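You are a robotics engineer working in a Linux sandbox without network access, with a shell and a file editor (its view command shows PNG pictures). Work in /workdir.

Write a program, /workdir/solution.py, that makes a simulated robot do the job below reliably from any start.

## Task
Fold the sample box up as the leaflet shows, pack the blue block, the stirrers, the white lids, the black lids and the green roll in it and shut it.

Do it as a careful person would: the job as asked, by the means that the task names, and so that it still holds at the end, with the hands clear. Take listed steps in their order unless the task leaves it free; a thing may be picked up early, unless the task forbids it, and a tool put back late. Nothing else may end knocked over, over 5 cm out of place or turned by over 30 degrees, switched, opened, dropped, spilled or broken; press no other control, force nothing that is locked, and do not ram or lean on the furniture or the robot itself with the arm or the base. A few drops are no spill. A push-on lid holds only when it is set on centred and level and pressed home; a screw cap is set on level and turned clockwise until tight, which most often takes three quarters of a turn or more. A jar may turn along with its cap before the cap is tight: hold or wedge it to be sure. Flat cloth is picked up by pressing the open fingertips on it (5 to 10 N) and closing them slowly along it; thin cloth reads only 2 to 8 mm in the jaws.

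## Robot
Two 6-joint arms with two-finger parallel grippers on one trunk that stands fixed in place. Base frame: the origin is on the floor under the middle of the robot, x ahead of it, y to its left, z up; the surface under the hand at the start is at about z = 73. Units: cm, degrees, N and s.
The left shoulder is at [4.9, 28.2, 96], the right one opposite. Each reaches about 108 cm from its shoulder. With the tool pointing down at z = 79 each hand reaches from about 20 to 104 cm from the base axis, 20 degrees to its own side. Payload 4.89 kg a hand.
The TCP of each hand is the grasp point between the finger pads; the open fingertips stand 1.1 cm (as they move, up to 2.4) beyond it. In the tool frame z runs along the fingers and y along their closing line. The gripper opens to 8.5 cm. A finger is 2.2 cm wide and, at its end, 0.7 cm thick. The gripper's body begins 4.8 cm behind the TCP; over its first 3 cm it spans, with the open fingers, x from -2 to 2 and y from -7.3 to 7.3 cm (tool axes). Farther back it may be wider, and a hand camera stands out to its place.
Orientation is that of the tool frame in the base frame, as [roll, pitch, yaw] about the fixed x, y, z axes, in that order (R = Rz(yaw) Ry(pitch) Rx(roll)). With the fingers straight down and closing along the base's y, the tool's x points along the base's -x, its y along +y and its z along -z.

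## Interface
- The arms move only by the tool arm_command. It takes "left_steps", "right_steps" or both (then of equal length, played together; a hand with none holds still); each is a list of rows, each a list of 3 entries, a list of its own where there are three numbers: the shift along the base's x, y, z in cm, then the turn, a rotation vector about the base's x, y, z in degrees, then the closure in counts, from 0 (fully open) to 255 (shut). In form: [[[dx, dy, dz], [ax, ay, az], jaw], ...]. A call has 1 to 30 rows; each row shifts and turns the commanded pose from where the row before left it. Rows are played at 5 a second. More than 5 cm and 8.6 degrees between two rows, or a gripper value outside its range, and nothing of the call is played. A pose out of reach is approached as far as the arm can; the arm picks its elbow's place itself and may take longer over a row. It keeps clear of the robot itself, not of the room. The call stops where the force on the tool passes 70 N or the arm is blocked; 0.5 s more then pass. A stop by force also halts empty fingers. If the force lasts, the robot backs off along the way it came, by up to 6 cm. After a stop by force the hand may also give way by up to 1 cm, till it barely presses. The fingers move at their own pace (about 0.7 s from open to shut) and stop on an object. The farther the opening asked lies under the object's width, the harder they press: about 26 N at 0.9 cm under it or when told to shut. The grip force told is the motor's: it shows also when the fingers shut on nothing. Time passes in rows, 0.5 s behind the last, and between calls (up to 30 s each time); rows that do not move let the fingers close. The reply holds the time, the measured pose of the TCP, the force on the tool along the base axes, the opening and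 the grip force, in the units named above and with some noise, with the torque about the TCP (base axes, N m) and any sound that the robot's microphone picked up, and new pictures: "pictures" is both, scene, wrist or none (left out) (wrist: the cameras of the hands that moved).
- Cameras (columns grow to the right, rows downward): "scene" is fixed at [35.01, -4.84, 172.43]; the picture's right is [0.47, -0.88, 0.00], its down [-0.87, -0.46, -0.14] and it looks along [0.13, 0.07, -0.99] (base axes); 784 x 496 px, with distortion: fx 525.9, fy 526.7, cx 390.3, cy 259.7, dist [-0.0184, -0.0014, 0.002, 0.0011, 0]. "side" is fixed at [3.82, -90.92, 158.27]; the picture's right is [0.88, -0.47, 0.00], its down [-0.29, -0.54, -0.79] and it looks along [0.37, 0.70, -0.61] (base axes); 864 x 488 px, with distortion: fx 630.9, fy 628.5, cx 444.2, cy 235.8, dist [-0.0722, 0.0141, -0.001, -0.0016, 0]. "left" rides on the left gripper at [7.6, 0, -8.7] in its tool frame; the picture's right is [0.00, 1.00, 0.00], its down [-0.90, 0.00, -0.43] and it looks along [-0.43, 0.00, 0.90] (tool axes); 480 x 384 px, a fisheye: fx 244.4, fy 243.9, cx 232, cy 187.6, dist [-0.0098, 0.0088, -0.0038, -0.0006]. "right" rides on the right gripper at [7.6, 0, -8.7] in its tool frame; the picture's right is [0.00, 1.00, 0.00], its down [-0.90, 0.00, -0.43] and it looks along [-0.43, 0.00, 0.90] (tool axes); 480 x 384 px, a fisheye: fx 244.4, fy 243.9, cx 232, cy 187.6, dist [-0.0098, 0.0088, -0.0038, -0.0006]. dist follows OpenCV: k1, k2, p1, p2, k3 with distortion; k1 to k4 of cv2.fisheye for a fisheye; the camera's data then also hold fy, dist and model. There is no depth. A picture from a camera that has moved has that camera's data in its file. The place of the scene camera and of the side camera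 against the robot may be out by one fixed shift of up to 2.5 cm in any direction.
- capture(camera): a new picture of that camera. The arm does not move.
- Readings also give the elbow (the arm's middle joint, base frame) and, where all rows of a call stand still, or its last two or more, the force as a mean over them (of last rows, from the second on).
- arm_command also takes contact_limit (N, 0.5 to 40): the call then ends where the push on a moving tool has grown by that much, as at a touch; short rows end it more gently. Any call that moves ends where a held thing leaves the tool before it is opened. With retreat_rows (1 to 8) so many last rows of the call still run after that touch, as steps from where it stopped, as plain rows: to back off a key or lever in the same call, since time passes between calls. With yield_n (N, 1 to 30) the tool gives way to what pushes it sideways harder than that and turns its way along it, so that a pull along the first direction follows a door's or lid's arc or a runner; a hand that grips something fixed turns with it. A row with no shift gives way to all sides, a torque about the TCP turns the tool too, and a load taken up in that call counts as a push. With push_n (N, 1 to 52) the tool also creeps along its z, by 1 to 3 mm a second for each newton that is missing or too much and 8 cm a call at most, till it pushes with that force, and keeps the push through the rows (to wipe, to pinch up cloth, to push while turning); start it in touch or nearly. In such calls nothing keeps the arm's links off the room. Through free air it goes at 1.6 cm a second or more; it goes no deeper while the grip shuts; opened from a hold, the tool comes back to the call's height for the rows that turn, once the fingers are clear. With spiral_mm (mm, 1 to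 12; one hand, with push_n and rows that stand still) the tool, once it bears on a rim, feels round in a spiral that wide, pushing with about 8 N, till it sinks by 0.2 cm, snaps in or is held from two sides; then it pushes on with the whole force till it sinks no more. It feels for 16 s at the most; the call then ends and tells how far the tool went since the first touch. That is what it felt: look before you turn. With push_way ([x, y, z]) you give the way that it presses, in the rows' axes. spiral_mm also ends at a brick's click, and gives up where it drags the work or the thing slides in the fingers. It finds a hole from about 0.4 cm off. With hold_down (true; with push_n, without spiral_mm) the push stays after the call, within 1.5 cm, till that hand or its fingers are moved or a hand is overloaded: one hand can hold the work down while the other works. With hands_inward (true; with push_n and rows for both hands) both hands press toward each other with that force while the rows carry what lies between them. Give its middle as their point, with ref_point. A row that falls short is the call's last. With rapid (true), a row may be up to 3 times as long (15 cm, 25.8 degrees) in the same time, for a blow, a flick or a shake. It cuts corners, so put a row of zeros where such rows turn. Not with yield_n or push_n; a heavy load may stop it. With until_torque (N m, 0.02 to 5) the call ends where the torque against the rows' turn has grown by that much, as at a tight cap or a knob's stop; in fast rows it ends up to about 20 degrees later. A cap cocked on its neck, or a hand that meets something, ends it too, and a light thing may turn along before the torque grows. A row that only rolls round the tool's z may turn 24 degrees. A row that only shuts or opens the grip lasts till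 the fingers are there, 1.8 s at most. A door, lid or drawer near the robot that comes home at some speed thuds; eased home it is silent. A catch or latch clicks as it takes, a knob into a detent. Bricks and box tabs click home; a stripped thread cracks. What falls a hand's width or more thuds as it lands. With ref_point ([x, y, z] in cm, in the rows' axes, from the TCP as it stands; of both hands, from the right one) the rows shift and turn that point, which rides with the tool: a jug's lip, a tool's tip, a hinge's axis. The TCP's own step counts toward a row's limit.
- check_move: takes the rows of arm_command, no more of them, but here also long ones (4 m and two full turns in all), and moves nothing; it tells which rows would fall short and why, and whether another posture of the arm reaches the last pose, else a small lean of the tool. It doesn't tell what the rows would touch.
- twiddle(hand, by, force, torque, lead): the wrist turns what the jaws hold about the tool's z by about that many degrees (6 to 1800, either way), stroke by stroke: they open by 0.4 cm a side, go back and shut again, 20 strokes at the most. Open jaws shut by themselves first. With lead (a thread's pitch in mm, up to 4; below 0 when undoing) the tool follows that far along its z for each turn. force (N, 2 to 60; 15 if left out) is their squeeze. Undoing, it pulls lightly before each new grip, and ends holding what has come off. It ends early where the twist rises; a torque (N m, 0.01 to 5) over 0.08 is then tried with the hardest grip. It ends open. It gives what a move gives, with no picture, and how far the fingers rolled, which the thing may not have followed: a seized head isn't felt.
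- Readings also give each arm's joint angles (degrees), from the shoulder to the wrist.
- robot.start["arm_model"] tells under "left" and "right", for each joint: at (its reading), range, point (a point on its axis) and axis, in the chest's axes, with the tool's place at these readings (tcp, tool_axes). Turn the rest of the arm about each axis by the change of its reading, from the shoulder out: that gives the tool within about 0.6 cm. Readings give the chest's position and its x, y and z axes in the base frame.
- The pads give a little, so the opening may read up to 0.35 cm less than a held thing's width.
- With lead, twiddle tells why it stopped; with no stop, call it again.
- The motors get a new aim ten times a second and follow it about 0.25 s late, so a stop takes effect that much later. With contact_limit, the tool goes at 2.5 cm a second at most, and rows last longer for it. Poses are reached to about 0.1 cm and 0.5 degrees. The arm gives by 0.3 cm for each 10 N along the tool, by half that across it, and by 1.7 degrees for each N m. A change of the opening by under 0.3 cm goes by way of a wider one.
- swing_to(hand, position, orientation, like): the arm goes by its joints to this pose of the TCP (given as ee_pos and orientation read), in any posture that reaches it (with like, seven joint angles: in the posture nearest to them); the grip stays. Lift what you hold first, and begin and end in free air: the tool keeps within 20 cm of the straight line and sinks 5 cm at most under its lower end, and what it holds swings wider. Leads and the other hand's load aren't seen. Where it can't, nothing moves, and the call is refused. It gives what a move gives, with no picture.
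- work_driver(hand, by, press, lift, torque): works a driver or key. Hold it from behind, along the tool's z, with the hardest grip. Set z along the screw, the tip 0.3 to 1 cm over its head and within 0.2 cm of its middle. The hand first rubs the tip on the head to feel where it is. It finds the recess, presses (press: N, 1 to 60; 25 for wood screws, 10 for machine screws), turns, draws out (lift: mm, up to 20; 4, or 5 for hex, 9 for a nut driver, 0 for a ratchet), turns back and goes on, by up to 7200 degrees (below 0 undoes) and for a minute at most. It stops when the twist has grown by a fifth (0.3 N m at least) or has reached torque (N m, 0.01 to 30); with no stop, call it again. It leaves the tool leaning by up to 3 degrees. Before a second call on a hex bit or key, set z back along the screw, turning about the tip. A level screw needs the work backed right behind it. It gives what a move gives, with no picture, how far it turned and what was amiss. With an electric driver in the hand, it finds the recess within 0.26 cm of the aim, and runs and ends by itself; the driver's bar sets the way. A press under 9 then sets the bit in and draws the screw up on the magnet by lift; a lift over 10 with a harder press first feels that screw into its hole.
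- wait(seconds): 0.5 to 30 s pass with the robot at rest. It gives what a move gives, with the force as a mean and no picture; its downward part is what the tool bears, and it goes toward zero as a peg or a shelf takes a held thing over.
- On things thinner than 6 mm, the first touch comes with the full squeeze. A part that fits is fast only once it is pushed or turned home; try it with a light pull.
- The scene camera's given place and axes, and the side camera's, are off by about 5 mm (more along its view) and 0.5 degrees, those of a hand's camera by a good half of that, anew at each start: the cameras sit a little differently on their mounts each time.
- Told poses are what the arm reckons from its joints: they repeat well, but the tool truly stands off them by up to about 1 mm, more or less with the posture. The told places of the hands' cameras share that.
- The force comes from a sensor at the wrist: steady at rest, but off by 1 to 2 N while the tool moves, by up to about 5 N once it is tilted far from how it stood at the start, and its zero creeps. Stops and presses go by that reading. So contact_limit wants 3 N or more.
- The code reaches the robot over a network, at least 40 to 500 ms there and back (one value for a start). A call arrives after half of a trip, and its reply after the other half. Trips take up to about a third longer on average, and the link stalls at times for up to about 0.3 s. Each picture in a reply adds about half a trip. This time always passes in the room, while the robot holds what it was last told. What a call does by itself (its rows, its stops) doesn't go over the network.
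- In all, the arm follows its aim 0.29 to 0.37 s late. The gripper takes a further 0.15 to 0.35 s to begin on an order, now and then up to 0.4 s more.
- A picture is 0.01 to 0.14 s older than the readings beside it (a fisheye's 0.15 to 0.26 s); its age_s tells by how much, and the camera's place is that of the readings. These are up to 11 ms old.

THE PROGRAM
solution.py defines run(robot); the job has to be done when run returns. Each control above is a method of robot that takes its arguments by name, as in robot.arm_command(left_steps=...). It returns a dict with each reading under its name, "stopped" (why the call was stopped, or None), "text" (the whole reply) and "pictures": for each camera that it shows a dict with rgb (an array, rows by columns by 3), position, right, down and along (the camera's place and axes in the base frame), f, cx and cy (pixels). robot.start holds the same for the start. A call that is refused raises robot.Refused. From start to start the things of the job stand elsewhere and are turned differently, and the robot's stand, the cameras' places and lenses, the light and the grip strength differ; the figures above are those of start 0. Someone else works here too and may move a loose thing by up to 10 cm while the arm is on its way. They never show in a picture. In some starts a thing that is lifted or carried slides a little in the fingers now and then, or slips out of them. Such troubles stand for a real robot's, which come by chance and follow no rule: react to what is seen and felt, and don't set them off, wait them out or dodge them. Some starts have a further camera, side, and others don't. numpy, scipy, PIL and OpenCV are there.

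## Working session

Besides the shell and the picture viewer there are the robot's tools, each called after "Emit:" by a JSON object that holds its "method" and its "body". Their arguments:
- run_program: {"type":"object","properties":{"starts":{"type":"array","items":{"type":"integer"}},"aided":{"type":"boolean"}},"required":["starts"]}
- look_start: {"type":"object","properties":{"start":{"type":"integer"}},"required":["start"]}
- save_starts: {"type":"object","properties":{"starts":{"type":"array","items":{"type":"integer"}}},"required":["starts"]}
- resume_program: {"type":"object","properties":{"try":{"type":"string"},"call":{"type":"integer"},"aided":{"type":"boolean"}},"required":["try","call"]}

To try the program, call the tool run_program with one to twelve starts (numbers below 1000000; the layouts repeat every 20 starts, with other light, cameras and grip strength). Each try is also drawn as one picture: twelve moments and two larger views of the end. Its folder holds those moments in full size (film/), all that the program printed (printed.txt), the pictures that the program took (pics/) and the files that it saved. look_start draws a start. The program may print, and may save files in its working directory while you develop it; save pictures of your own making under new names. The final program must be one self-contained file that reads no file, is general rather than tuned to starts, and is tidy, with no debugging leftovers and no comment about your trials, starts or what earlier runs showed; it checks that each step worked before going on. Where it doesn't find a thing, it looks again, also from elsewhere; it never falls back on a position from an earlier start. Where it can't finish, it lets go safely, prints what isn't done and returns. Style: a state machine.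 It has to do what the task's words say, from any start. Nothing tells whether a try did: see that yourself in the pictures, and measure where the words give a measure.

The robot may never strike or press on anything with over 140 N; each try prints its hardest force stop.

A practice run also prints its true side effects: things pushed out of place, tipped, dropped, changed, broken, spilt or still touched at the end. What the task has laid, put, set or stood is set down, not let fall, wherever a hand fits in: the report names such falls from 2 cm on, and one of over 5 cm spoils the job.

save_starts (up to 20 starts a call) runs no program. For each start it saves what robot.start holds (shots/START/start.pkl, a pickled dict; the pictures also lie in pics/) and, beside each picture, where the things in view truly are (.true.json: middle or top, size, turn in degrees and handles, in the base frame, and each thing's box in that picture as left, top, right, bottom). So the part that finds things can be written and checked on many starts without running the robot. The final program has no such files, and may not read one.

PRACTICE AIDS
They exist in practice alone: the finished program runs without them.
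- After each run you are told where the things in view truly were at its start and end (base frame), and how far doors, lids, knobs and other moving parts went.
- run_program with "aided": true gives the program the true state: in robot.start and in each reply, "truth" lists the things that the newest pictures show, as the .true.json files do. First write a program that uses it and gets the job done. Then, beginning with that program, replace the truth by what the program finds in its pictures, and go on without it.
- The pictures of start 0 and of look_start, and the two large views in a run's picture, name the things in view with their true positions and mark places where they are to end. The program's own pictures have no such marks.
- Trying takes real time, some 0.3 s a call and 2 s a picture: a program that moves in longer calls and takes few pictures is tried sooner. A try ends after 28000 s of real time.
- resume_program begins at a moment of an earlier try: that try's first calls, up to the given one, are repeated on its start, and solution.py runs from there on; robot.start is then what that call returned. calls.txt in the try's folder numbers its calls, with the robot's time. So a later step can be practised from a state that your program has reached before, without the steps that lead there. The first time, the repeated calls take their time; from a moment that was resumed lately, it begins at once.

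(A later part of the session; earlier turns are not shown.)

Emit:
{"method": "run_program", "body": {"starts": [200,201,202,203,204,205,206,207,208,209,210,211]}}

```text
start 200: the program ran to its end; ended at 624 s after 284 calls; force stops 0; side effects: none; picture: runs/046_start200/film.png
truly, at the start (base frame, cm): sample box middle [42.4, -6.0, 73.1], turned -102.0 degrees; blue block middle [66.7, 11.6, 73.8], turned -81.0 degrees; sample box inside top [42.6, -6.0, 73.3], turned -102.0 degrees; stirrers middle [36.9, -27.6, 73.8], turned 80.0 degrees; white lids middle [37.8, 18.2, 73.8], turned -96.0 degrees; black lids middle [49.9, -29.3, 73.8], turned 23.0 degrees; green roll middle [52.8, 16.2, 73.8], turned -65.0 degrees; sample box right back ear middle [49.7, -19.8, 73.1], turned to 0.0 degrees (shut 90.0, open 0.0); sample box right lid wing middle [59.5, -20.9, 73.1], turned to 0.0 degrees (shut 90.0, open 0.0); brass thumb nut middle [47.7, -50.7, 79.9], turned -90.0 degrees; rusty wheel middle [39.7, -39.5, 74.1], turned -90.0 degrees; sample box right side middle [39.9, -17.7, 73.1], turned to 0.0 degrees (shut 90.0, open 0.0); sample box back wall middle [52.3, -8.1, 73.1], turned to -0.0 degrees (shut 90.0, open 0.0); yellow bridge middle [47.7, -56.5, 78.6], turned -90.0 degrees; sample box lid middle [61.5, -10.1, 73.1], turned to 0.0 degrees (shut 90.0, open 0.0); new wheel middle [47.7, -56.5, 76.9], turned -90.0 degrees
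truly, at the end (base frame, cm): sample box middle [43.1, -6.2, 73.1], turned -101.0 degrees; blue block middle [40.8, -6.3, 74.1], turned 6.0 degrees; sample box inside top [43.2, -6.2, 73.3], turned -101.0 degrees; stirrers middle [42.4, -1.0, 74.1], turned 24.0 degrees; white lids middle [41.1, -11.5, 74.1], turned -146.0 degrees; black lids middle [47.4, -3.5, 74.1], turned -3.0 degrees; green roll middle [46.5, -10.4, 74.1], turned -54.0 degrees; sample box right back ear middle [48.9, -14.4, 75.5], turned to 89.5 degrees (shut 90.0, open 0.0); sample box right lid wing middle [41.8, -15.3, 75.8], turned to 89.9 degrees (shut 90.0, open 0.0); sample box lid middle [43.8, -6.3, 77.6], turned to 94.2 degrees (shut 90.0, open 0.0); sample box right side middle [41.2, -15.6, 75.5], turned to 89.6 degrees (shut 90.0, open 0.0); sample box back wall middle [50.7, -7.6, 75.5], turned to 87.4 degrees (shut 90.0, open 0.0); sample box wall top middle [35.8, -4.8, 77.8], turned to 92.9 degrees (shut 90.0, open 0.0); sample box left lid wing middle [45.3, 2.8, 75.8], turned to 90.6 degrees (shut 90.0, open 0.0); sample box left side middle [44.9, 3.3, 75.5], turned to 90.1 degrees (shut 90.0, open 0.0); sample box right front ear middle [34.6, -11.4, 75.5], turned to 89.6 degrees (shut 90.0, open 0.0)
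truly, parts that move: sample box right back ear turns from 90 (shut) to 0 (open) degrees: 0 at the start, -63 to 168.7 on the way, 89.5 at the end; sample box right lid wing turns from 90 (shut) to 0 (open) degrees: 0 at the start, 0 to 170.2 on the way, 89.9 at the end; sample box right side turns from 90 (shut) to 0 (open) degrees: 0 at the start, 0 to 157.2 on the way, 89.6 at the end; sample box back wall turns from 90 (shut) to 0 (open) degrees: -0 at the start, -0 to 87.4 on the way, 87.4 at the end; sample box lid turns from 90 (shut) to 0 (open) degrees: 0 at the start, -2.2 to 94.2 on the way, 94.2 at the end; sample box left side turns from 90 (shut) to 0 (open) degrees: 0 at the start, 0 to 154.8 on the way, 90.1 at the end; sample box left back ear turns from 90 (shut) to 0 (open) degrees: 0 at the start, -54.6 to 167.3 on the way, 89.4 at the end; sample box left front ear turns from 90 (shut) to 0 (open) degrees: -0 at the start, -54.7 to 154.8 on the way, 89.6 at the end
The box is folded, packed and shut.

start 201: the program ran to its end; ended at 658 s after 310 calls; force stops 0; side effects: none; picture: runs/046_start201/film.png
truly, at the start (base frame, cm): sample box middle [39.4, 0.8, 73.1], turned -87.0 degrees; blue block middle [57.9, 25.8, 73.8], turned 37.0 degrees; sample box inside top [39.6, 0.8, 73.3], turned -87.0 degrees; stirrers middle [24.6, -20.5, 73.8], turned -88.0 degrees; white lids middle [36.1, 24.6, 73.8], turned -102.0 degrees; black lids middle [51.7, -21.9, 73.8], turned 9.0 degrees; green roll middle [44.0, 21.0, 73.8], turned -144.0 degrees; sample box right back ear middle [50.0, -10.6, 73.1], turned to 0.0 degrees (shut 90.0, open 0.0); sample box right lid wing middle [59.8, -9.0, 73.1], turned to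 0.0 degrees (shut 90.0, open 0.0); sample box right side middle [40.1, -11.2, 73.1], turned to 0.0 degrees (shut 90.0, open 0.0); sample box back wall middle [49.4, 1.4, 73.1], turned to -0.0 degrees (shut 90.0, open 0.0); sample box lid middle [58.9, 1.9, 73.1], turned to 0.0 degrees (shut 90.0, open 0.0); sample box left lid wing middle [58.6, 12.9, 73.1], turned to 0.0 degrees (shut 90.0, open 0.0); brass thumb nut middle [42.7, -40.7, 79.9], turned -90.0 degrees; sample box lid flap middle [67.9, 2.4, 73.1], turned to 0.0 degrees (shut 90.0, open 0.0); rusty wheel middle [34.7, -29.5, 74.1], turned -90.0 degrees
truly, at the end (base frame, cm): sample box middle [38.1, 1.7, 73.1], turned -84.0 degrees; blue block middle [35.9, 1.0, 74.1], turned 22.0 degrees; sample box inside top [38.2, 1.7, 73.3], turned -84.0 degrees; stirrers middle [36.0, 6.4, 74.1], turned -140.0 degrees; white lids middle [37.7, -4.1, 74.1], turned -151.0 degrees; black lids middle [41.5, 5.4, 74.1], turned -15.0 degrees; green roll middle [42.5, -1.2, 74.1], turned -117.0 degrees; sample box left back ear middle [44.7, 9.4, 75.5], turned to 89.7 degrees (shut 90.0, open 0.0); sample box left lid wing middle [37.6, 10.9, 76.1], turned to 90.1 degrees (shut 90.0, open 0.0); sample box right lid wing middle [39.4, -7.4, 76.1], turned to 89.9 degrees (shut 90.0, open 0.0); sample box left side middle [37.1, 11.3, 75.5], turned to 89.6 degrees (shut 90.0, open 0.0); sample box right back ear middle [46.0, -4.6, 75.5], turned to 89.9 degrees (shut 90.0, open 0.0); sample box right side middle [39.0, -7.9, 75.5], turned to 90.2 degrees (shut 90.0, open 0.0); brass thumb nut middle [42.7, -40.7, 79.9], turned -90.0 degrees; sample box lid middle [38.8, 1.7, 77.9], turned to 92.4 degrees (shut 90.0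, open 0.0); sample box back wall middle [45.8, 2.4, 75.5], turned to 87.3 degrees (shut 90.0, open 0.0)
truly, parts that move: sample box right back ear turns from 90 (shut) to 0 (open) degrees: 0 at the start, -55.4 to 168.2 on the way, 89.9 at the end; sample box right lid wing turns from 90 (shut) to 0 (open) degrees: 0 at the start, 0 to 168 on the way, 89.9 at the end; sample box right side turns from 90 (shut) to 0 (open) degrees: 0 at the start, 0 to 155 on the way, 90.2 at the end; sample box back wall turns from 90 (shut) to 0 (open) degrees: -0 at the start, -0.1 to 87.3 on the way, 87.3 at the end; sample box lid turns from 90 (shut) to 0 (open) degrees: 0 at the start, -2.6 to 92.5 on the way, 92.4 at the end; sample box left lid wing turns from 90 (shut) to 0 (open) degrees: 0 at the start, 0 to 171.1 on the way, 90.1 at the end; sample box lid flap turns from 90 (shut) to 0 (open) degrees: 0 at the start, 0 to 141.3 on the way, 87.2 at the end; sample box left back ear turns from 90 (shut) to 0 (open) degrees: 0 at the start, -56.7 to 170 on the way, 89.7 at the end
The box is folded, packed and shut.

start 202: the program ran to its end; ended at 698 s after 317 calls; force stops 0; side effects: none; picture: runs/046_start202/film.png
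truly, at the start (base frame, cm): sample box middle [53.0, 3.1, 73.1], turned -95.0 degrees; blue block middle [71.4, 20.7, 73.8], turned -137.0 degrees; sample box inside top [53.1, 3.1, 73.3], turned -95.0 degrees; stirrers middle [43.7, -14.9, 73.8], turned 164.0 degrees; white lids middle [45.1, 23.0, 73.8], turned -102.0 degrees; black lids middle [52.4, -23.5, 73.8], turned -166.0 degrees; green roll middle [61.8, 19.2, 73.8], turned 27.0 degrees; sample box left side middle [53.9, 15.1, 73.1], turned to 0.0 degrees (shut 90.0, open 0.0); sample box left back ear middle [63.9, 14.3, 73.1], turned to 0.0 degrees (shut 90.0, open 0.0); sample box left front ear middle [43.7, 15.9, 73.1], turned to -0.0 degrees (shut 90.0, open 0.0); folded blue t-shirt middle [58.1, 45.8, 75.9], turned -89.0 degrees; sample box left lid wing middle [73.6, 12.5, 73.1], turned to 0.0 degrees (shut 90.0, open 0.0); sample box back wall middle [63.0, 2.3, 73.1], turned to -0.0 degrees (shut 90.0, open 0.0); sample box front wall middle [43.0, 3.9, 73.1], turned to -0.0 degrees (shut 90.0, open 0.0); folded red t-shirt middle [58.8, 46.1, 73.9], turned -91.0 degrees; sample box wall top middle [40.3, 4.2, 73.1], turned to -0.0 degrees (shut 90.0, open 0.0)
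truly, at the end (base frame, cm): sample box middle [53.7, 2.8, 73.1], turned -97.0 degrees; blue block middle [51.4, 2.5, 74.1], turned -171.0 degrees; sample box inside top [53.8, 2.8, 73.3], turned -97.0 degrees; stirrers middle [52.5, 7.9, 74.1], turned -152.0 degrees; white lids middle [52.1, -2.6, 74.1], turned -163.0 degrees; black lids middle [57.8, 5.7, 74.1], turned 172.0 degrees; green roll middle [57.5, -1.0, 74.1], turned 42.0 degrees; sample box left lid wing middle [55.2, 11.9, 75.9], turned to 92.1 degrees (shut 90.0, open 0.0); sample box left side middle [54.8, 12.4, 75.5], turned to 90.5 degrees (shut 90.0, open 0.0); sample box left front ear middle [47.2, 10.4, 75.5], turned to 89.6 degrees (shut 90.0, open 0.0); sample box wall top middle [46.4, 3.7, 77.8], turned to 93.2 degrees (shut 90.0, open 0.0); sample box lid middle [54.4, 2.8, 77.7], turned to 93.6 degrees (shut 90.0, open 0.0); sample box right lid wing middle [53.0, -6.3, 75.9], turned to 90.1 degrees (shut 90.0, open 0.0); sample box right side middle [52.5, -6.7, 75.5], turned to 89.6 degrees (shut 90.0, open 0.0); sample box lid flap middle [47.2, 3.6, 75.7], turned to 86.0 degrees (shut 90.0, open 0.0); sample box inner wall middle [46.8, 3.7, 75.5], turned to 85.9 degrees (shut 90.0, open 0.0)
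truly, parts that move: sample box left side turns from 90 (shut) to 0 (open) degrees: 0 at the start, 0 to 152.4 on the way, 90.5 at the end; sample box left back ear turns from 90 (shut) to 0 (open) degrees: 0 at the start, -46.4 to 169.3 on the way, 89.8 at the end; sample box left front ear turns from 90 (shut) to 0 (open) degrees: -0 at the start, -46.4 to 156.6 on the way, 89.6 at the end; sample box left lid wing turns from 90 (shut) to 0 (open) degrees: 0 at the start, 0 to 171.7 on the way, 92.1 at the end; sample box back wall turns from 90 (shut) to 0 (open) degrees: -0 at the start, -0 to 81.8 on the way, 10.5 at the end; sample box front wall turns from 90 (shut) to 0 (open) degrees: -0 at the start, -0 to 92.7 on the way, 89.4 at the end; sample box wall top turns from 90 (shut) to 0 (open) degrees: -0 at the start, -0 to 97.3 on the way, 93.2 at the end; sample box right side turns from 90 (shut) to 0 (open) degrees: 0 at the start, 0 to 152.8 on the way, 89.6 at the end
The box is folded, packed and shut.

start 203: the program ran to its end; ended at 686 s after 309 calls; force stops 0; side effects: none; picture: runs/046_start203/film.png
truly, at the start (base frame, cm): sample box middle [46.6, -6.4, 73.1], turned -105.0 degrees; blue block middle [66.7, 8.3, 73.8], turned -51.0 degrees; sample box inside top [46.8, -6.4, 73.3], turned -105.0 degrees; stirrers middle [47.2, -36.1, 73.8], turned 150.0 degrees; white lids middle [32.8, 12.4, 73.8], turned 165.0 degrees; black lids middle [57.4, -34.9, 73.8], turned 96.0 degrees; green roll middle [42.9, 14.2, 73.8], turned -2.0 degrees; brass thumb nut middle [47.7, -55.7, 79.9], turned -90.0 degrees; leaflet middle [73.6, -61.5, 86.3], turned -90.0 degrees; sample box left side middle [49.8, 5.2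, 73.1], turned to 0.0 degrees (shut 90.0, open 0.0); sample box right lid wing middle [62.9, -22.2, 73.1], turned to 0.0 degrees (shut 90.0, open 0.0); sample box left back ear middle [59.4, 2.5, 73.1], turned to 0.0 degrees (shut 90.0, open 0.0); yellow bridge middle [47.7, -61.5, 78.6], turned -90.0 degrees; rusty wheel middle [39.7, -44.5, 74.1], turned -90.0 degrees; sample box left front ear middle [39.9, 7.9, 73.1], turned to -0.0 degrees (shut 90.0, open 0.0); sample box right back ear middle [53.1, -20.6, 73.1], turned to 0.0 degrees (shut 90.0, open 0.0)
truly, at the end (base frame, cm): sample box middle [44.5, -5.8, 73.1], turned -104.0 degrees; blue block middle [42.3, -5.9, 74.1], turned 3.0 degrees; sample box inside top [44.7, -5.8, 73.3], turned -104.0 degrees; stirrers middle [44.2, -0.5, 74.1], turned -159.0 degrees; white lids middle [42.4, -11.2, 74.1], turned 112.0 degrees; black lids middle [48.8, -3.2, 74.1], turned 68.0 degrees; green roll middle [47.9, -10.1, 74.1], turned 36.0 degrees; sample box right back ear middle [50.0, -14.3, 75.5], turned to 89.7 degrees (shut 90.0, open 0.0); sample box right lid wing middle [42.8, -14.8, 75.9], turned to 90.2 degrees (shut 90.0, open 0.0); sample box lid middle [45.2, -6.0, 77.7], turned to 94.0 degrees (shut 90.0, open 0.0); sample box right side middle [42.2, -15.2, 75.5], turned to 89.7 degrees (shut 90.0, open 0.0); sample box back wall middle [52.1, -7.6, 75.5], turned to 87.4 degrees (shut 90.0, open 0.0); sample box wall top middle [37.4, -4.1, 77.8], turned to 93.7 degrees (shut 90.0, open 0.0); sample box left lid wing middle [47.1, 3.0, 75.9], turned to 91.8 degrees (shut 90.0, open 0.0); sample box left side middle [46.8, 3.6, 75.5], turned to 90.0 degrees (shut 90.0, open 0.0); folded blue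 t-shirt middle [48.1, 35.8, 75.9], turned -89.0 degrees
truly, parts that move: sample box left side turns from 90 (shut) to 0 (open) degrees: 0 at the start, 0 to 154.4 on the way, 90 at the end; sample box right lid wing turns from 90 (shut) to 0 (open) degrees: 0 at the start, 0 to 172 on the way, 90.2 at the end; sample box left back ear turns from 90 (shut) to 0 (open) degrees: 0 at the start, -53.4 to 168.5 on the way, 89.4 at the end; sample box left front ear turns from 90 (shut) to 0 (open) degrees: -0 at the start, -53.4 to 154.8 on the way, 89.6 at the end; sample box right back ear turns from 90 (shut) to 0 (open) degrees: 0 at the start, -60.3 to 168.5 on the way, 89.7 at the end; sample box right side turns from 90 (shut) to 0 (open) degrees: 0 at the start, 0 to 156.4 on the way, 89.7 at the end; sample box back wall turns from 90 (shut) to 0 (open) degrees: -0 at the start, -0.2 to 87.4 on the way, 87.4 at the end; sample box right front ear turns from 90 (shut) to 0 (open) degrees: -0 at the start, -60.3 to 155 on the way, 89.6 at the end
The box is folded, packed and shut.

start 204: the program ran to its end; ended at 834 s after 368 calls; force stops 0; side effects: none; picture: runs/046_start204/film.png
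truly, at the start (base frame, cm): sample box middle [42.5, 1.1, 73.1], turned -89.0 degrees; blue block middle [62.1, 22.0, 73.8], turned 149.0 degrees; sample box inside top [42.7, 1.2, 73.3], turned -89.0 degrees; stirrers middle [27.8, -20.5, 73.8], turned 146.0 degrees; white lids middle [26.8, 22.0, 73.8], turned -41.0 degrees; black lids middle [47.7, -26.1, 73.8], turned 142.0 degrees; green roll middle [42.0, 21.2, 73.8], turned -106.0 degrees; sample box right back ear middle [52.6, -10.7, 73.1], turned to 0.0 degrees (shut 90.0, open 0.0); sample box right lid wing middle [62.5, -9.5, 73.1], turned to 0.0 degrees (shut 90.0, open 0.0); sample box right side middle [42.7, -10.9, 73.1], turned to 0.0 degrees (shut 90.0, open 0.0); sample box back wall middle [52.5, 1.3, 73.1], turned to -0.0 degrees (shut 90.0, open 0.0); sample box lid middle [62.0, 1.4, 73.1], turned to 0.0 degrees (shut 90.0, open 0.0); leaflet middle [83.7, -2.1, 86.3], turned -90.0 degrees; sample box lid flap middle [71.1, 1.6, 73.1], turned to 0.0 degrees (shut 90.0, open 0.0); folded blue t-shirt middle [43.0, 45.8, 75.9], turned -89.0 degrees; folded red t-shirt middle [43.7, 46.1, 73.9], turned -91.0 degrees
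truly, at the end (base frame, cm): sample box middle [39.4, 1.4, 73.1], turned -90.0 degrees; blue block middle [37.9, -0.2, 74.1], turned -165.0 degrees; sample box inside top [39.6, 1.4, 73.3], turned -90.0 degrees; stirrers middle [38.1, 6.6, 74.1], turned -146.0 degrees; white lids middle [39.0, -4.9, 74.1], turned -95.0 degrees; black lids middle [43.2, 4.7, 74.1], turned 134.0 degrees; green roll middle [43.9, -2.1, 74.1], turned -85.0 degrees; sample box left back ear middle [46.8, 8.4, 75.5], turned to 89.4 degrees (shut 90.0, open 0.0); sample box left lid wing middle [39.9, 10.6, 76.0], turned to 89.9 degrees (shut 90.0, open 0.0); sample box left side middle [39.5, 11.1, 75.5], turned to 89.6 degrees (shut 90.0, open 0.0); sample box right back ear middle [46.7, -5.6, 75.5], turned to 89.4 degrees (shut 90.0, open 0.0); sample box right lid wing middle [39.8, -7.8, 76.0], turned to 91.3 degrees (shut 90.0, open 0.0); sample box right side middle [39.4, -8.2, 75.5], turned to 90.2 degrees (shut 90.0, open 0.0); sample box lid middle [40.1, 1.4, 77.8], turned to 92.8 degrees (shut 90.0, open 0.0); sample box back wall middle [47.2, 1.4, 75.5], turned to 87.3 degrees (shut 90.0, open 0.0); sample box left front ear middle [32.1, 8.2, 75.5], turned to 89.6 degrees (shut 90.0, open 0.0)
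truly, parts that move: sample box right back ear turns from 90 (shut) to 0 (open) degrees: 0 at the start, -57.4 to 167.8 on the way, 89.4 at the end; sample box right lid wing turns from 90 (shut) to 0 (open) degrees: 0 at the start, 0 to 172 on the way, 91.3 at the end; sample box right side turns from 90 (shut) to 0 (open) degrees: 0 at the start, 0 to 155.5 on the way, 90.2 at the end; sample box back wall turns from 90 (shut) to 0 (open) degrees: -0 at the start, -0.1 to 87.3 on the way, 87.3 at the end; sample box lid turns from 90 (shut) to 0 (open) degrees: 0 at the start, -2.4 to 92.8 on the way, 92.8 at the end; sample box lid flap turns from 90 (shut) to 0 (open) degrees: 0 at the start, 0 to 139.7 on the way, 86.8 at the end; sample box left back ear turns from 90 (shut) to 0 (open) degrees: 0 at the start, -56.9 to 168.6 on the way, 89.4 at the end; sample box left side turns from 90 (shut) to 0 (open) degrees: 0 at the start, 0 to 155.4 on the way, 89.6 at the end
CHECK_PACK: no stirrers at the right place in the box
CHECK_PACK: no stirrers at the right place in the box
PACK: the fingers met something beside the stirrers
CHECK_PACK: no stirrers at the right place in the box
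The box is folded, packed and shut.

start 205: the program ran to its end; ended at 623 s after 297 calls; force stops 0; side effects: none; picture: runs/046_start205/film.png
truly, at the start (base frame, cm): sample box middle [55.7, 3.4, 73.1], turned -77.0 degrees; blue block middle [71.6, 27.1, 73.8], turned 0.0 degrees; sample box inside top [55.9, 3.4, 73.3], turned -77.0 degrees; stirrers middle [47.8, -21.6, 73.8], turned 160.0 degrees; white lids middle [38.4, 21.1, 73.8], turned 91.0 degrees; black lids middle [72.6, -16.2, 73.8], turned -63.0 degrees; green roll middle [59.5, 25.5, 73.8], turned 111.0 degrees; brass thumb nut middle [57.7, -40.7, 79.9], turned -90.0 degrees; folded blue t-shirt middle [58.1, 50.8, 75.9], turned -89.0 degrees; folded red t-shirt middle [58.8, 51.1, 73.9], turned -91.0 degrees; rusty wheel middle [49.7, -29.5, 74.1], turned -90.0 degrees; sample box right side middle [58.3, -8.4, 73.1], turned to 0.0 degrees (shut 90.0, open 0.0); sample box right back ear middle [68.1, -6.2, 73.1], turned to 0.0 degrees (shut 90.0, open 0.0); yellow bridge middle [57.7, -46.5, 78.6], turned -90.0 degrees; sample box right front ear middle [48.3, -10.6, 73.1], turned to -0.0 degrees (shut 90.0, open 0.0); new wheel middle [57.7, -46.5, 76.9], turned -90.0 degrees
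truly, at the end (base frame, cm): sample box middle [53.7, 2.9, 73.1], turned -78.0 degrees; blue block middle [51.8, 1.8, 74.1], turned 29.0 degrees; sample box inside top [53.8, 3.0, 73.3], turned -78.0 degrees; stirrers middle [51.0, 7.2, 74.1], turned -132.0 degrees; white lids middle [54.2, -2.7, 74.1], turned 49.0 degrees; black lids middle [56.6, 6.8, 74.1], turned -75.0 degrees; green roll middle [58.6, 0.5, 74.1], turned 130.0 degrees; sample box left lid wing middle [52.1, 12.0, 75.7], turned to 90.5 degrees (shut 90.0, open 0.0); sample box left side middle [51.6, 12.4, 75.5], turned to 89.6 degrees (shut 90.0, open 0.0); sample box left back ear middle [59.3, 11.4, 75.5], turned to 89.4 degrees (shut 90.0, open 0.0); sample box lid middle [54.3, 3.1, 77.5], turned to 94.4 degrees (shut 90.0, open 0.0); sample box left front ear middle [45.0, 7.9, 75.5], turned to 89.6 degrees (shut 90.0, open 0.0); sample box wall top middle [46.5, 1.4, 77.8], turned to 91.1 degrees (shut 90.0, open 0.0); sample box right side middle [55.7, -6.5, 75.5], turned to 90.2 degrees (shut 90.0, open 0.0); sample box right lid wing middle [56.0, -5.9, 75.7], turned to 91.5 degrees (shut 90.0, open 0.0); sample box right front ear middle [47.9, -5.2, 75.5], turned to 89.6 degrees (shut 90.0, open 0.0)
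truly, parts that move: sample box right side turns from 90 (shut) to 0 (open) degrees: 0 at the start, 0 to 150.6 on the way, 90.2 at the end; sample box right back ear turns from 90 (shut) to 0 (open) degrees: 0 at the start, -39.7 to 168.1 on the way, 90 at the end; sample box right front ear turns from 90 (shut) to 0 (open) degrees: -0 at the start, -39.7 to 155.9 on the way, 89.6 at the end; sample box left side turns from 90 (shut) to 0 (open) degrees: 0 at the start, 0 to 154.9 on the way, 89.6 at the end; sample box left front ear turns from 90 (shut) to 0 (open) degrees: -0 at the start, -55 to 156.9 on the way, 89.6 at the end; sample box left back ear turns from 90 (shut) to 0 (open) degrees: 0 at the start, -55 to 167.4 on the way, 89.4 at the end; sample box front wall turns from 90 (shut) to 0 (open) degrees: -0 at the start, -0 to 93.1 on the way, 89.4 at the end; sample box wall top turns from 90 (shut) to 0 (open) degrees: -0 at the start, -0 to 97.3 on the way, 91.1 at the end
The box is folded, packed and shut.

start 206: the program ran to its end; ended at 672 s after 296 calls; force stops 0; side effects: none; picture: runs/046_start206/film.png
truly, at the start (base frame, cm): sample box middle [54.2, -3.8, 73.1], turned -84.0 degrees; blue block middle [72.3, 19.1, 73.8], turned -20.0 degrees; sample box inside top [54.3, -3.7, 73.3], turned -84.0 degrees; stirrers middle [44.6, -25.2, 73.8], turned 100.0 degrees; white lids middle [41.2, 22.1, 73.8], turned -164.0 degrees; black lids middle [59.3, -25.9, 73.8], turned -64.0 degrees; green roll middle [58.3, 17.4, 73.8], turned 78.0 degrees; sample box right side middle [55.5, -15.7, 73.1], turned to 0.0 degrees (shut 90.0, open 0.0); sample box right front ear middle [45.3, -16.8, 73.1],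 turned to -0.0 degrees (shut 90.0, open 0.0); sample box right back ear middle [65.4, -14.6, 73.1], turned to 0.0 degrees (shut 90.0, open 0.0); rusty wheel middle [49.7, -34.5, 74.1], turned -90.0 degrees; sample box front wall middle [44.2, -4.9, 73.1], turned to -0.0 degrees (shut 90.0, open 0.0); sample box wall top middle [41.5, -5.2, 73.1], turned to -0.0 degrees (shut 90.0, open 0.0); folded blue t-shirt middle [58.1, 45.8, 75.9], turned -89.0 degrees; sample box inner wall middle [38.9, -5.5, 73.1], turned to 0.0 degrees (shut 90.0, open 0.0); sample box back wall middle [64.1, -2.7, 73.1], turned to -0.0 degrees (shut 90.0, open 0.0)
truly, at the end (base frame, cm): sample box middle [53.0, -4.8, 73.1], turned -92.0 degrees; blue block middle [50.8, -5.4, 74.1], turned 15.0 degrees; sample box inside top [53.2, -4.9, 73.3], turned -92.0 degrees; stirrers middle [51.5, 0.1, 74.1], turned -147.0 degrees; white lids middle [52.0, -10.5, 74.1], turned 141.0 degrees; black lids middle [56.7, -1.5, 74.1], turned -81.0 degrees; green roll middle [57.1, -8.4, 74.1], turned 98.0 degrees; sample box right lid wing middle [53.1, -14.0, 75.9], turned to 90.2 degrees (shut 90.0, open 0.0); sample box right side middle [52.6, -14.5, 75.5], turned to 89.7 degrees (shut 90.0, open 0.0); sample box lid middle [53.7, -4.9, 77.7], turned to 94.1 degrees (shut 90.0, open 0.0); sample box right front ear middle [45.4, -11.3, 75.5], turned to 89.6 degrees (shut 90.0, open 0.0); sample box wall top middle [45.6, -4.6, 77.8], turned to 93.6 degrees (shut 90.0, open 0.0); sample box right back ear middle [60.0, -12.1, 75.5], turned to 90.0 degrees (shut 90.0, open 0.0); sample box left lid wing middle [53.8, 4.3, 75.9], turned to 91.9 degrees (shut 90.0, open 0.0); sample box left side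 middle [53.3, 4.8, 75.5], turned to 89.7 degrees (shut 90.0, open 0.0); sample box lid flap middle [46.5, -4.6, 75.6], turned to 85.6 degrees (shut 90.0, open 0.0)
truly, parts that move: sample box right side turns from 90 (shut) to 0 (open) degrees: 0 at the start, 0 to 155.9 on the way, 89.7 at the end; sample box right front ear turns from 90 (shut) to 0 (open) degrees: -0 at the start, -58.3 to 155.5 on the way, 89.6 at the end; sample box right back ear turns from 90 (shut) to 0 (open) degrees: 0 at the start, -58.2 to 168.8 on the way, 90 at the end; sample box front wall turns from 90 (shut) to 0 (open) degrees: -0 at the start, -0 to 92.6 on the way, 89.4 at the end; sample box wall top turns from 90 (shut) to 0 (open) degrees: -0 at the start, -0 to 97.6 on the way, 93.6 at the end; sample box inner wall turns from 90 (shut) to 0 (open) degrees: 0 at the start, 0 to 109.1 on the way, 85.5 at the end; sample box back wall turns from 90 (shut) to 0 (open) degrees: -0 at the start, -0.1 to 82 on the way, 10.6 at the end; sample box left side turns from 90 (shut) to 0 (open) degrees: 0 at the start, 0 to 154.4 on the way, 89.7 at the end
The box is folded, packed and shut.

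start 207: the program ran to its end; ended at 715 s after 293 calls; force stops 0; side effects: none; picture: runs/046_start207/film.png
truly, at the start (base frame, cm): sample box middle [66.3, -0.8, 73.1], turned 89.0 degrees; blue block middle [68.5, 20.9, 73.8], turned -132.0 degrees; sample box inside top [66.1, -0.8, 73.3], turned 89.0 degrees; stirrers middle [51.4, -21.8, 73.8], turned -169.0 degrees; white lids middle [43.9, 20.6, 73.8], turned 157.0 degrees; black lids middle [63.4, -23.8, 73.8], turned 20.0 degrees; green roll middle [52.2, 19.7, 73.8], turned 37.0 degrees; brass thumb nut middle [57.7, -45.7, 79.9], turned -90.0 degrees; leaflet middle [83.6, -51.5, 86.3], turned -90.0 degrees; yellow bridge middle [57.7, -51.5, 78.6], turned -90.0 degrees; new wheel middle [57.7, -51.5, 76.9], turned -90.0 degrees; sample box right back ear middle [56.5, 11.4, 73.1], turned to 0.0 degrees (shut 90.0, open 0.0); sample box right lid wing middle [46.6, 10.5, 73.1], turned to 0.0 degrees (shut 90.0, open 0.0); rusty wheel middle [49.7, -34.5, 74.1], turned -90.0 degrees; brass thumb nut middle [57.7, -57.3, 79.9], turned -90.0 degrees; sample box left side middle [66.1, -12.8, 73.1], turned to 0.0 degrees (shut 90.0, open 0.0)
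truly, at the end (base frame, cm): sample box middle [67.7, -0.1, 73.1], turned 92.0 degrees; blue block middle [69.8, 0.4, 74.1], turned -162.0 degrees; sample box inside top [67.5, -0.1, 73.3], turned 92.0 degrees; stirrers middle [69.3, -5.0, 74.1], turned -143.0 degrees; white lids middle [68.4, 5.5, 74.1], turned 102.0 degrees; black lids middle [64.1, -2.8, 74.1], turned 7.0 degrees; green roll middle [63.4, 3.9, 74.1], turned 55.0 degrees; sample box left back ear middle [60.6, -7.4, 75.5], turned to 89.6 degrees (shut 90.0, open 0.0); sample box right back ear middle [60.1, 6.6, 75.5], turned to 89.5 degrees (shut 90.0, open 0.0); rusty wheel middle [49.7, -34.5, 74.1], turned -90.0 degrees; sample box right lid wing middle [67.0, 9.0, 76.1], turned to 92.1 degrees (shut 90.0, open 0.0); sample box left lid wing middle [67.6, -9.4, 76.1], turned to 88.6 degrees (shut 90.0, open 0.0); sample box right side middle [67.4, 9.5, 75.5], turned to 90.5 degrees (shut 90.0, open 0.0); sample box left side middle [68.0, -9.8, 75.5], turned to 89.4 degrees (shut 90.0, open 0.0); sample box back wall middle [59.9, -0.4, 75.5], turned to 87.3 degrees (shut 90.0, open 0.0); brass thumb nut middle [57.7, -45.7, 79.9], turned -90.0 degrees
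truly, parts that move: sample box right back ear turns from 90 (shut) to 0 (open) degrees: 0 at the start, -42.6 to 168.1 on the way, 89.5 at the end; sample box right lid wing turns from 90 (shut) to 0 (open) degrees: 0 at the start, 0 to 170 on the way, 92.1 at the end; sample box left side turns from 90 (shut) to 0 (open) degrees: 0 at the start, 0 to 152.6 on the way, 89.4 at the end; sample box left lid wing turns from 90 (shut) to 0 (open) degrees: 0 at the start, 0 to 170.7 on the way, 88.6 at the end; sample box left back ear turns from 90 (shut) to 0 (open) degrees: 0 at the start, -46.8 to 167.4 on the way, 89.6 at the end; sample box right side turns from 90 (shut) to 0 (open) degrees: 0 at the start, 0 to 151.3 on the way, 90.5 at the end; sample box lid turns from 90 (shut) to 0 (open) degrees: 0 at the start, -2.6 to 92.4 on the way, 92.4 at the end; sample box back wall turns from 90 (shut) to 0 (open) degrees: -0 at the start, -0.1 to 87.3 on the way, 87.3 at the end
The box is folded, packed and shut.

start 208: the program ran to its end; ended at 714 s after 305 calls; force stops 0; side effects: none; picture: runs/046_start208/film.png
truly, at the start (base frame, cm): sample box middle [42.2, 1.0, 73.1], turned -90.0 degrees; blue block middle [54.2, 20.9, 73.8], turned 31.0 degrees; sample box inside top [42.4, 1.0, 73.3], turned -90.0 degrees; stirrers middle [53.8, -25.6, 73.8], turned -140.0 degrees; white lids middle [33.4, 20.3, 73.8], turned -160.0 degrees; black lids middle [37.3, -22.3, 73.8], turned -55.0 degrees; green roll middle [44.7, 21.7, 73.8], turned -155.0 degrees; folded blue t-shirt middle [48.1, 45.8, 75.9], turned -89.0 degrees; folded red t-shirt middle [48.8, 46.1, 73.9], turned -91.0 degrees; sample box left lid wing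 middle [62.0, 12.1, 73.1], turned to 0.0 degrees (shut 90.0, open 0.0); sample box left back ear middle [52.2, 13.0, 73.1], turned to 0.0 degrees (shut 90.0, open 0.0); sample box right lid wing middle [62.1, -9.9, 73.1], turned to 0.0 degrees (shut 90.0, open 0.0); leaflet middle [73.6, -51.5, 86.3], turned -90.0 degrees; sample box left side middle [42.2, 13.0, 73.1], turned to 0.0 degrees (shut 90.0, open 0.0); brass thumb nut middle [47.7, -45.7, 79.9], turned -90.0 degrees; sample box right back ear middle [52.3, -11.0, 73.1], turned to 0.0 degrees (shut 90.0, open 0.0)
truly, at the end (base frame, cm): sample box middle [42.7, 0.9, 73.1], turned -92.0 degrees; blue block middle [40.6, 0.1, 74.1], turned 16.0 degrees; sample box inside top [42.9, 0.9, 73.3], turned -92.0 degrees; stirrers middle [41.4, 5.8, 74.1], turned -147.0 degrees; white lids middle [41.8, -4.9, 74.1], turned 144.0 degrees; black lids middle [46.5, 3.9, 74.1], turned -87.0 degrees; green roll middle [46.8, -2.9, 74.1], turned -134.0 degrees; sample box left lid wing middle [43.5, 10.0, 76.0], turned to 92.4 degrees (shut 90.0, open 0.0); sample box left side middle [43.0, 10.5, 75.5], turned to 90.1 degrees (shut 90.0, open 0.0); sample box left back ear middle [50.3, 7.6, 75.5], turned to 89.4 degrees (shut 90.0, open 0.0); sample box right lid wing middle [42.9, -8.3, 76.0], turned to 89.4 degrees (shut 90.0, open 0.0); sample box right back ear middle [49.8, -6.4, 75.5], turned to 89.7 degrees (shut 90.0, open 0.0); sample box right side middle [42.4, -8.8, 75.5], turned to 89.6 degrees (shut 90.0, open 0.0); sample box lid middle [43.4, 0.9, 77.8], turned to 93.2 degrees (shut 90.0, open 0.0); sample box left front ear middle [35.6, 7.8, 75.5], turned to 89.6 degrees (shut 90.0, open 0.0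); sample box back wall middle [50.5, 0.6, 75.5], turned to 87.4 degrees (shut 90.0, open 0.0)
truly, parts that move: sample box left lid wing turns from 90 (shut) to 0 (open) degrees: 0 at the start, 0 to 170.7 on the way, 92.4 at the end; sample box left back ear turns from 90 (shut) to 0 (open) degrees: 0 at the start, -59.5 to 166.3 on the way, 89.4 at the end; sample box right lid wing turns from 90 (shut) to 0 (open) degrees: 0 at the start, 0 to 172 on the way, 89.4 at the end; sample box left side turns from 90 (shut) to 0 (open) degrees: 0 at the start, 0 to 156.2 on the way, 90.1 at the end; sample box right back ear turns from 90 (shut) to 0 (open) degrees: 0 at the start, -56.4 to 169.1 on the way, 89.7 at the end; sample box right side turns from 90 (shut) to 0 (open) degrees: 0 at the start, 0 to 155.3 on the way, 89.6 at the end; sample box back wall turns from 90 (shut) to 0 (open) degrees: -0 at the start, -0 to 87.4 on the way, 87.4 at the end; sample box right front ear turns from 90 (shut) to 0 (open) degrees: -0 at the start, -56.5 to 156.4 on the way, 89.6 at the end
PACK: the fingers met something beside the stirrers
CHECK_PACK: no stirrers at the right place in the box
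The box is folded, packed and shut.

start 209: the program ran to its end; ended at 667 s after 294 calls; force stops 0; side effects: none; picture: runs/046_start209/film.png
truly, at the start (base frame, cm): sample box middle [51.5, -2.7, 73.1], turned -89.0 degrees; blue block middle [75.1, 20.0, 73.8], turned 71.0 degrees; sample box inside top [51.7, -2.7, 73.3], turned -89.0 degrees; stirrers middle [38.3, -24.1, 73.8], turned 81.0 degrees; white lids middle [39.4, 21.3, 73.8], turned 131.0 degrees; black lids middle [59.1, -23.5, 73.8], turned -46.0 degrees; green roll middle [63.7, 17.4, 73.8], turned 37.0 degrees; folded blue t-shirt middle [53.1, 45.8, 75.9], turned -89.0 degrees; sample box right back ear middle [61.8, -14.5, 73.1], turned to 0.0 degrees (shut 90.0, open 0.0); sample box right side middle [51.8, -14.7, 73.1], turned to 0.0 degrees (shut 90.0, open 0.0); folded red t-shirt middle [53.8, 46.1, 73.9], turned -91.0 degrees; brass thumb nut middle [52.7, -45.7, 79.9], turned -90.0 degrees; rusty wheel middle [44.7, -34.5, 74.1], turned -90.0 degrees; sample box right front ear middle [41.6, -15.0, 73.1], turned to -0.0 degrees (shut 90.0, open 0.0); sample box right lid wing middle [71.6, -13.2, 73.1], turned to 0.0 degrees (shut 90.0, open 0.0); sample box left back ear middle [61.2, 9.5, 73.1], turned to 0.0 degrees (shut 90.0, open 0.0)
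truly, at the end (base frame, cm): sample box middle [47.2, -1.6, 73.1], turned -75.0 degrees; blue block middle [45.2, -2.9, 74.1], turned 31.0 degrees; sample box inside top [47.3, -1.6, 73.3], turned -75.0 degrees; white lids middle [47.8, -7.3, 74.1], turned 92.0 degrees; black lids middle [49.9, 2.5, 74.1], turned -46.0 degrees; green roll middle [52.2, -3.8, 74.1], turned 74.0 degrees; sample box right lid wing middle [49.9, -10.3, 76.0], turned to 91.7 degrees (shut 90.0, open 0.0); sample box right side middle [49.6, -10.9, 75.5], turned to 90.2 degrees (shut 90.0, open 0.0); sample box left lid wing middle [45.2, 7.4, 76.0], turned to 90.2 degrees (shut 90.0, open 0.0); sample box left back ear middle [52.5, 7.0, 75.5], turned to 89.5 degrees (shut 90.0, open 0.0); sample box left side middle [44.7, 7.7, 75.5], turned to 89.7 degrees (shut 90.0, open 0.0); sample box right front ear middle [41.8, -10.0, 75.5], turned to 89.6 degrees (shut 90.0, open 0.0); sample box lid middle [47.9, -1.4, 77.8], turned to 93.2 degrees (shut 90.0, open 0.0); sample box wall top middle [40.1, -3.5, 77.8], turned to 93.6 degrees (shut 90.0, open 0.0); sample box right back ear middle [56.1, -6.5, 75.5], turned to 89.5 degrees (shut 90.0, open 0.0); sample box lid flap middle [40.9, -3.3, 75.8], turned to 86.4 degrees (shut 90.0, open 0.0)
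truly, parts that move: sample box right back ear turns from 90 (shut) to 0 (open) degrees: 0 at the start, -54.5 to 168.1 on the way, 89.5 at the end; sample box right side turns from 90 (shut) to 0 (open) degrees: 0 at the start, 0 to 154.7 on the way, 90.2 at the end; sample box right front ear turns from 90 (shut) to 0 (open) degrees: -0 at the start, -54.6 to 155.4 on the way, 89.6 at the end; sample box right lid wing turns from 90 (shut) to 0 (open) degrees: 0 at the start, -0.4 to 171.1 on the way, 91.7 at the end; sample box left back ear turns from 90 (shut) to 0 (open) degrees: 0 at the start, -52.3 to 168 on the way, 89.5 at the end; sample box left side turns from 90 (shut) to 0 (open) degrees: 0 at the start, 0 to 154.2 on the way, 89.7 at the end; sample box left front ear turns from 90 (shut) to 0 (open) degrees: -0 at the start, -52.4 to 155.4 on the way, 89.6 at the end; sample box front wall turns from 90 (shut) to 0 (open) degrees: -0 at the start, -0 to 92.6 on the way, 89.4 at the end
The box is folded, packed and shut.

start 210: the program ran to its end; ended at 755 s after 318 calls; force stops 0; side effects: none; picture: runs/046_start210/film.png
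truly, at the start (base frame, cm): sample box middle [39.3, 6.0, 73.1], turned -89.0 degrees; blue block middle [64.2, 25.5, 73.8], turned -12.0 degrees; sample box inside top [39.4, 6.0, 73.3], turned -89.0 degrees; stirrers middle [30.4, -18.4, 73.8], turned 114.0 degrees; white lids middle [27.5, 26.4, 73.8], turned -149.0 degrees; black lids middle [43.6, -17.6, 73.8], turned 4.0 degrees; green roll middle [37.5, 26.8, 73.8], turned -75.0 degrees; sample box right lid wing middle [59.2, -4.7, 73.1], turned to 0.0 degrees (shut 90.0, open 0.0); leaflet middle [68.6, -46.5, 86.3], turned -90.0 degrees; sample box right back ear middle [49.4, -5.8, 73.1], turned to 0.0 degrees (shut 90.0, open 0.0); brass thumb nut middle [42.7, -40.7, 79.9], turned -90.0 degrees; leaflet middle [83.0, 7.5, 86.3], turned -88.0 degrees; sample box lid flap middle [67.8, 6.4, 73.1], turned to 0.0 degrees (shut 90.0, open 0.0); sample box lid middle [58.8, 6.3, 73.1], turned to 0.0 degrees (shut 90.0, open 0.0); folded blue t-shirt middle [43.1, 50.8, 75.9], turned -89.0 degrees; sample box right side middle [39.4, -6.0, 73.1], turned to 0.0 degrees (shut 90.0, open 0.0)
truly, at the end (base frame, cm): sample box middle [38.3, 6.2, 73.1], turned -90.0 degrees; blue block middle [36.2, 5.6, 74.1], turned 17.0 degrees; sample box inside top [38.5, 6.2, 73.3], turned -90.0 degrees; stirrers middle [36.5, 11.0, 74.1], turned 35.0 degrees; white lids middle [37.6, 0.6, 74.1], turned 143.0 degrees; black lids middle [42.1, 9.6, 74.1], turned -26.0 degrees; green roll middle [42.6, 2.8, 74.1], turned -68.0 degrees; sample box left back ear middle [45.7, 13.2, 75.5], turned to 89.4 degrees (shut 90.0, open 0.0); sample box left lid wing middle [38.7, 15.4, 76.0], turned to 89.1 degrees (shut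 90.0, open 0.0); sample box lid middle [39.0, 6.2, 77.8], turned to 93.4 degrees (shut 90.0, open 0.0); sample box left side middle [38.3, 15.8, 75.5], turned to 89.5 degrees (shut 90.0, open 0.0); sample box back wall middle [46.1, 6.2, 75.5], turned to 87.4 degrees (shut 90.0, open 0.0); brass thumb nut middle [42.7, -40.7, 79.9], turned -90.0 degrees; sample box right back ear middle [45.7, -0.8, 75.5], turned to 89.4 degrees (shut 90.0, open 0.0); sample box right lid wing middle [38.8, -3.0, 76.0], turned to 91.7 degrees (shut 90.0, open 0.0); sample box right side middle [38.3, -3.5, 75.5], turned to 90.5 degrees (shut 90.0, open 0.0)
truly, parts that move: sample box right lid wing turns from 90 (shut) to 0 (open) degrees: 0 at the start, 0 to 170.3 on the way, 91.7 at the end; sample box right back ear turns from 90 (shut) to 0 (open) degrees: 0 at the start, -63.7 to 167.7 on the way, 89.4 at the end; sample box lid flap turns from 90 (shut) to 0 (open) degrees: 0 at the start, 0 to 138.5 on the way, 86.3 at the end; sample box lid turns from 90 (shut) to 0 (open) degrees: 0 at the start, -2.7 to 93.4 on the way, 93.4 at the end; sample box right side turns from 90 (shut) to 0 (open) degrees: 0 at the start, 0 to 157.5 on the way, 90.5 at the end; sample box left back ear turns from 90 (shut) to 0 (open) degrees: 0 at the start, -66.9 to 167.3 on the way, 89.4 at the end; sample box left lid wing turns from 90 (shut) to 0 (open) degrees: 0 at the start, 0 to 169 on the way, 89.1 at the end; sample box left side turns from 90 (shut) to 0 (open) degrees: 0 at the start, 0 to 158.4 on the way, 89.5 at the end
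PACK: the hand has no hold on the stirrers
CHECK_PACK: no stirrers at the right place in the box
The box is folded, packed and shut.

start 211: the program ran to its end; ended at 604 s after 284 calls; force stops 0; side effects: none; picture: runs/046_start211/film.png
truly, at the start (base frame, cm): sample box middle [45.7, 3.5, 73.1], turned -90.0 degrees; blue block middle [68.2, 27.1, 73.8], turned 58.0 degrees; sample box inside top [45.8, 3.4, 73.3], turned -90.0 degrees; stirrers middle [38.3, -22.3, 73.8], turned -73.0 degrees; white lids middle [52.6, 24.3, 73.8], turned -61.0 degrees; black lids middle [52.7, -20.1, 73.8], turned 14.0 degrees; green roll middle [35.2, 27.0, 73.8], turned 152.0 degrees; sample box right back ear middle [55.6, -8.6, 73.1], turned to 0.0 degrees (shut 90.0, open 0.0); sample box right side middle [45.6, -8.6, 73.1], turned to 0.0 degrees (shut 90.0, open 0.0); sample box right lid wing middle [65.4, -7.6, 73.1], turned to 0.0 degrees (shut 90.0, open 0.0); sample box back wall middle [55.7, 3.4, 73.1], turned to -0.0 degrees (shut 90.0, open 0.0); rusty wheel middle [44.7, -29.5, 74.1], turned -90.0 degrees; sample box right front ear middle [35.4, -8.5, 73.1], turned to -0.0 degrees (shut 90.0, open 0.0); sample box lid middle [65.2, 3.3, 73.1], turned to -0.0 degrees (shut 90.0, open 0.0); folded blue t-shirt middle [53.1, 50.8, 75.9], turned -89.0 degrees; brass thumb nut middle [52.7, -40.7, 79.9], turned -90.0 degrees
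truly, at the end (base frame, cm): sample box middle [45.4, 4.3, 73.1], turned -85.0 degrees; blue block middle [43.3, 3.7, 74.1], turned 21.0 degrees; sample box inside top [45.6, 4.3, 73.3], turned -85.0 degrees; stirrers middle [43.3, 8.9, 74.1], turned 39.0 degrees; white lids middle [45.1, -1.5, 74.1], turned -125.0 degrees; black lids middle [49.0, 7.8, 74.1], turned -11.0 degrees; green roll middle [49.8, 1.2, 74.1], turned 163.0 degrees; sample box left lid wing middle [45.1, 13.5, 76.0], turned to 89.2 degrees (shut 90.0, open 0.0); sample box left side middle [44.6, 13.9, 75.5], turned to 89.5 degrees (shut 90.0, open 0.0); sample box left back ear middle [52.2, 11.9, 75.5], turned to 89.4 degrees (shut 90.0, open 0.0); sample box lid middle [46.1, 4.4, 77.8], turned to 92.8 degrees (shut 90.0, open 0.0); sample box right lid wing middle [46.6, -4.8, 76.0], turned to 90.6 degrees (shut 90.0, open 0.0); sample box right side middle [46.2, -5.3, 75.5], turned to 90.2 degrees (shut 90.0, open 0.0); brass thumb nut middle [52.7, -40.7, 79.9], turned -90.0 degrees; sample box back wall middle [53.2, 4.9, 75.5], turned to 87.3 degrees (shut 90.0, open 0.0); sample box left front ear middle [37.5, 10.4, 75.5], turned to 89.6 degrees (shut 90.0, open 0.0)
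truly, parts that move: sample box right back ear turns from 90 (shut) to 0 (open) degrees: 0 at the start, -48 to 169.2 on the way, 89.4 at the end; sample box right side turns from 90 (shut) to 0 (open) degrees: 0 at the start, 0 to 152.8 on the way, 90.2 at the end; sample box right lid wing turns from 90 (shut) to 0 (open) degrees: 0 at the start, 0 to 169.5 on the way, 90.6 at the end; sample box back wall turns from 90 (shut) to 0 (open) degrees: -0 at the start, -0 to 87.3 on the way, 87.3 at the end; sample box right front ear turns from 90 (shut) to 0 (open) degrees: -0 at the start, -48.1 to 155.4 on the way, 89.6 at the end; sample box lid turns from 90 (shut) to 0 (open) degrees: -0 at the start, -2.4 to 92.9 on the way, 92.8 at the end; sample box left side turns from 90 (shut) to 0 (open) degrees: 0 at the start, 0 to 153.8 on the way, 89.5 at the end; sample box left back ear turns from 90 (shut) to 0 (open) degrees: 0 at the start, -51.4 to 169.1 on the way, 89.4 at the end
The box is folded, packed and shut.
```

```bash
cd /workdir; python3 dev/ends.py 046; cat dev/ends.py | head -30; ls runs/046_start204 runs/046_start204/pics | head -30; sed -n 1,6p runs/046_start204/calls.txt | cut -c1-300
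```

```text
"""ends.py run : the last inside view and the last two hand views of each start"""
import sys, glob, os
from PIL import Image, ImageDraw
ds = sorted(glob.glob(f'/workdir/runs/{sys.argv[1]}_*'))
W = Image.new('RGB', (320*4+0, 256*((len(ds)+1)//2)))
for i, d in enumerate(ds):
    fs = sorted(glob.glob(d+'/pics/*.png'), key=lambda f: int(os.path.basename(f).split('_')[0]))
    nums = [int(os.path.basename(f).split('_')[0]) for f in fs]
    singles = [f for f, n in zip(fs, nums) if n-1 not in nums and n+1 not in nums]
    for k, f in enumerate((singles[-2], fs[-1])):
        im = Image.open(f).convert('RGB').resize((320, 256), Image.LANCZOS)
        ImageDraw.Draw(im).text((4, 4), os.path.basename(d)+' '+os.path.basename(f), fill=(255, 255, 0))
        W.paste(im, (320*(2*(i % 2)+k), 256*(i//2)))
W.save('/workdir/pics/a.png')
runs/046_start204:
calls.txt
film
film.png
pics
printed.txt
solution.py

runs/046_start204/pics:
000_left.json
000_left.png
000_right.json
000_right.png
000_scene.json
000_scene.png
000_side.json
000_side.png
002_left.json
002_left.png
003_right.json
003_right.png
006_left.json
006_left.png
007_right.json
007_right.png
012_right.json
012_right.png
022_left.json
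022_left.png
023_right.json
1 3.9 s arm_command
2 4.2 s capture
3 4.5 s capture
4 9.0 s arm_command
5 9.3 s capture
6 9.7 s capture
```

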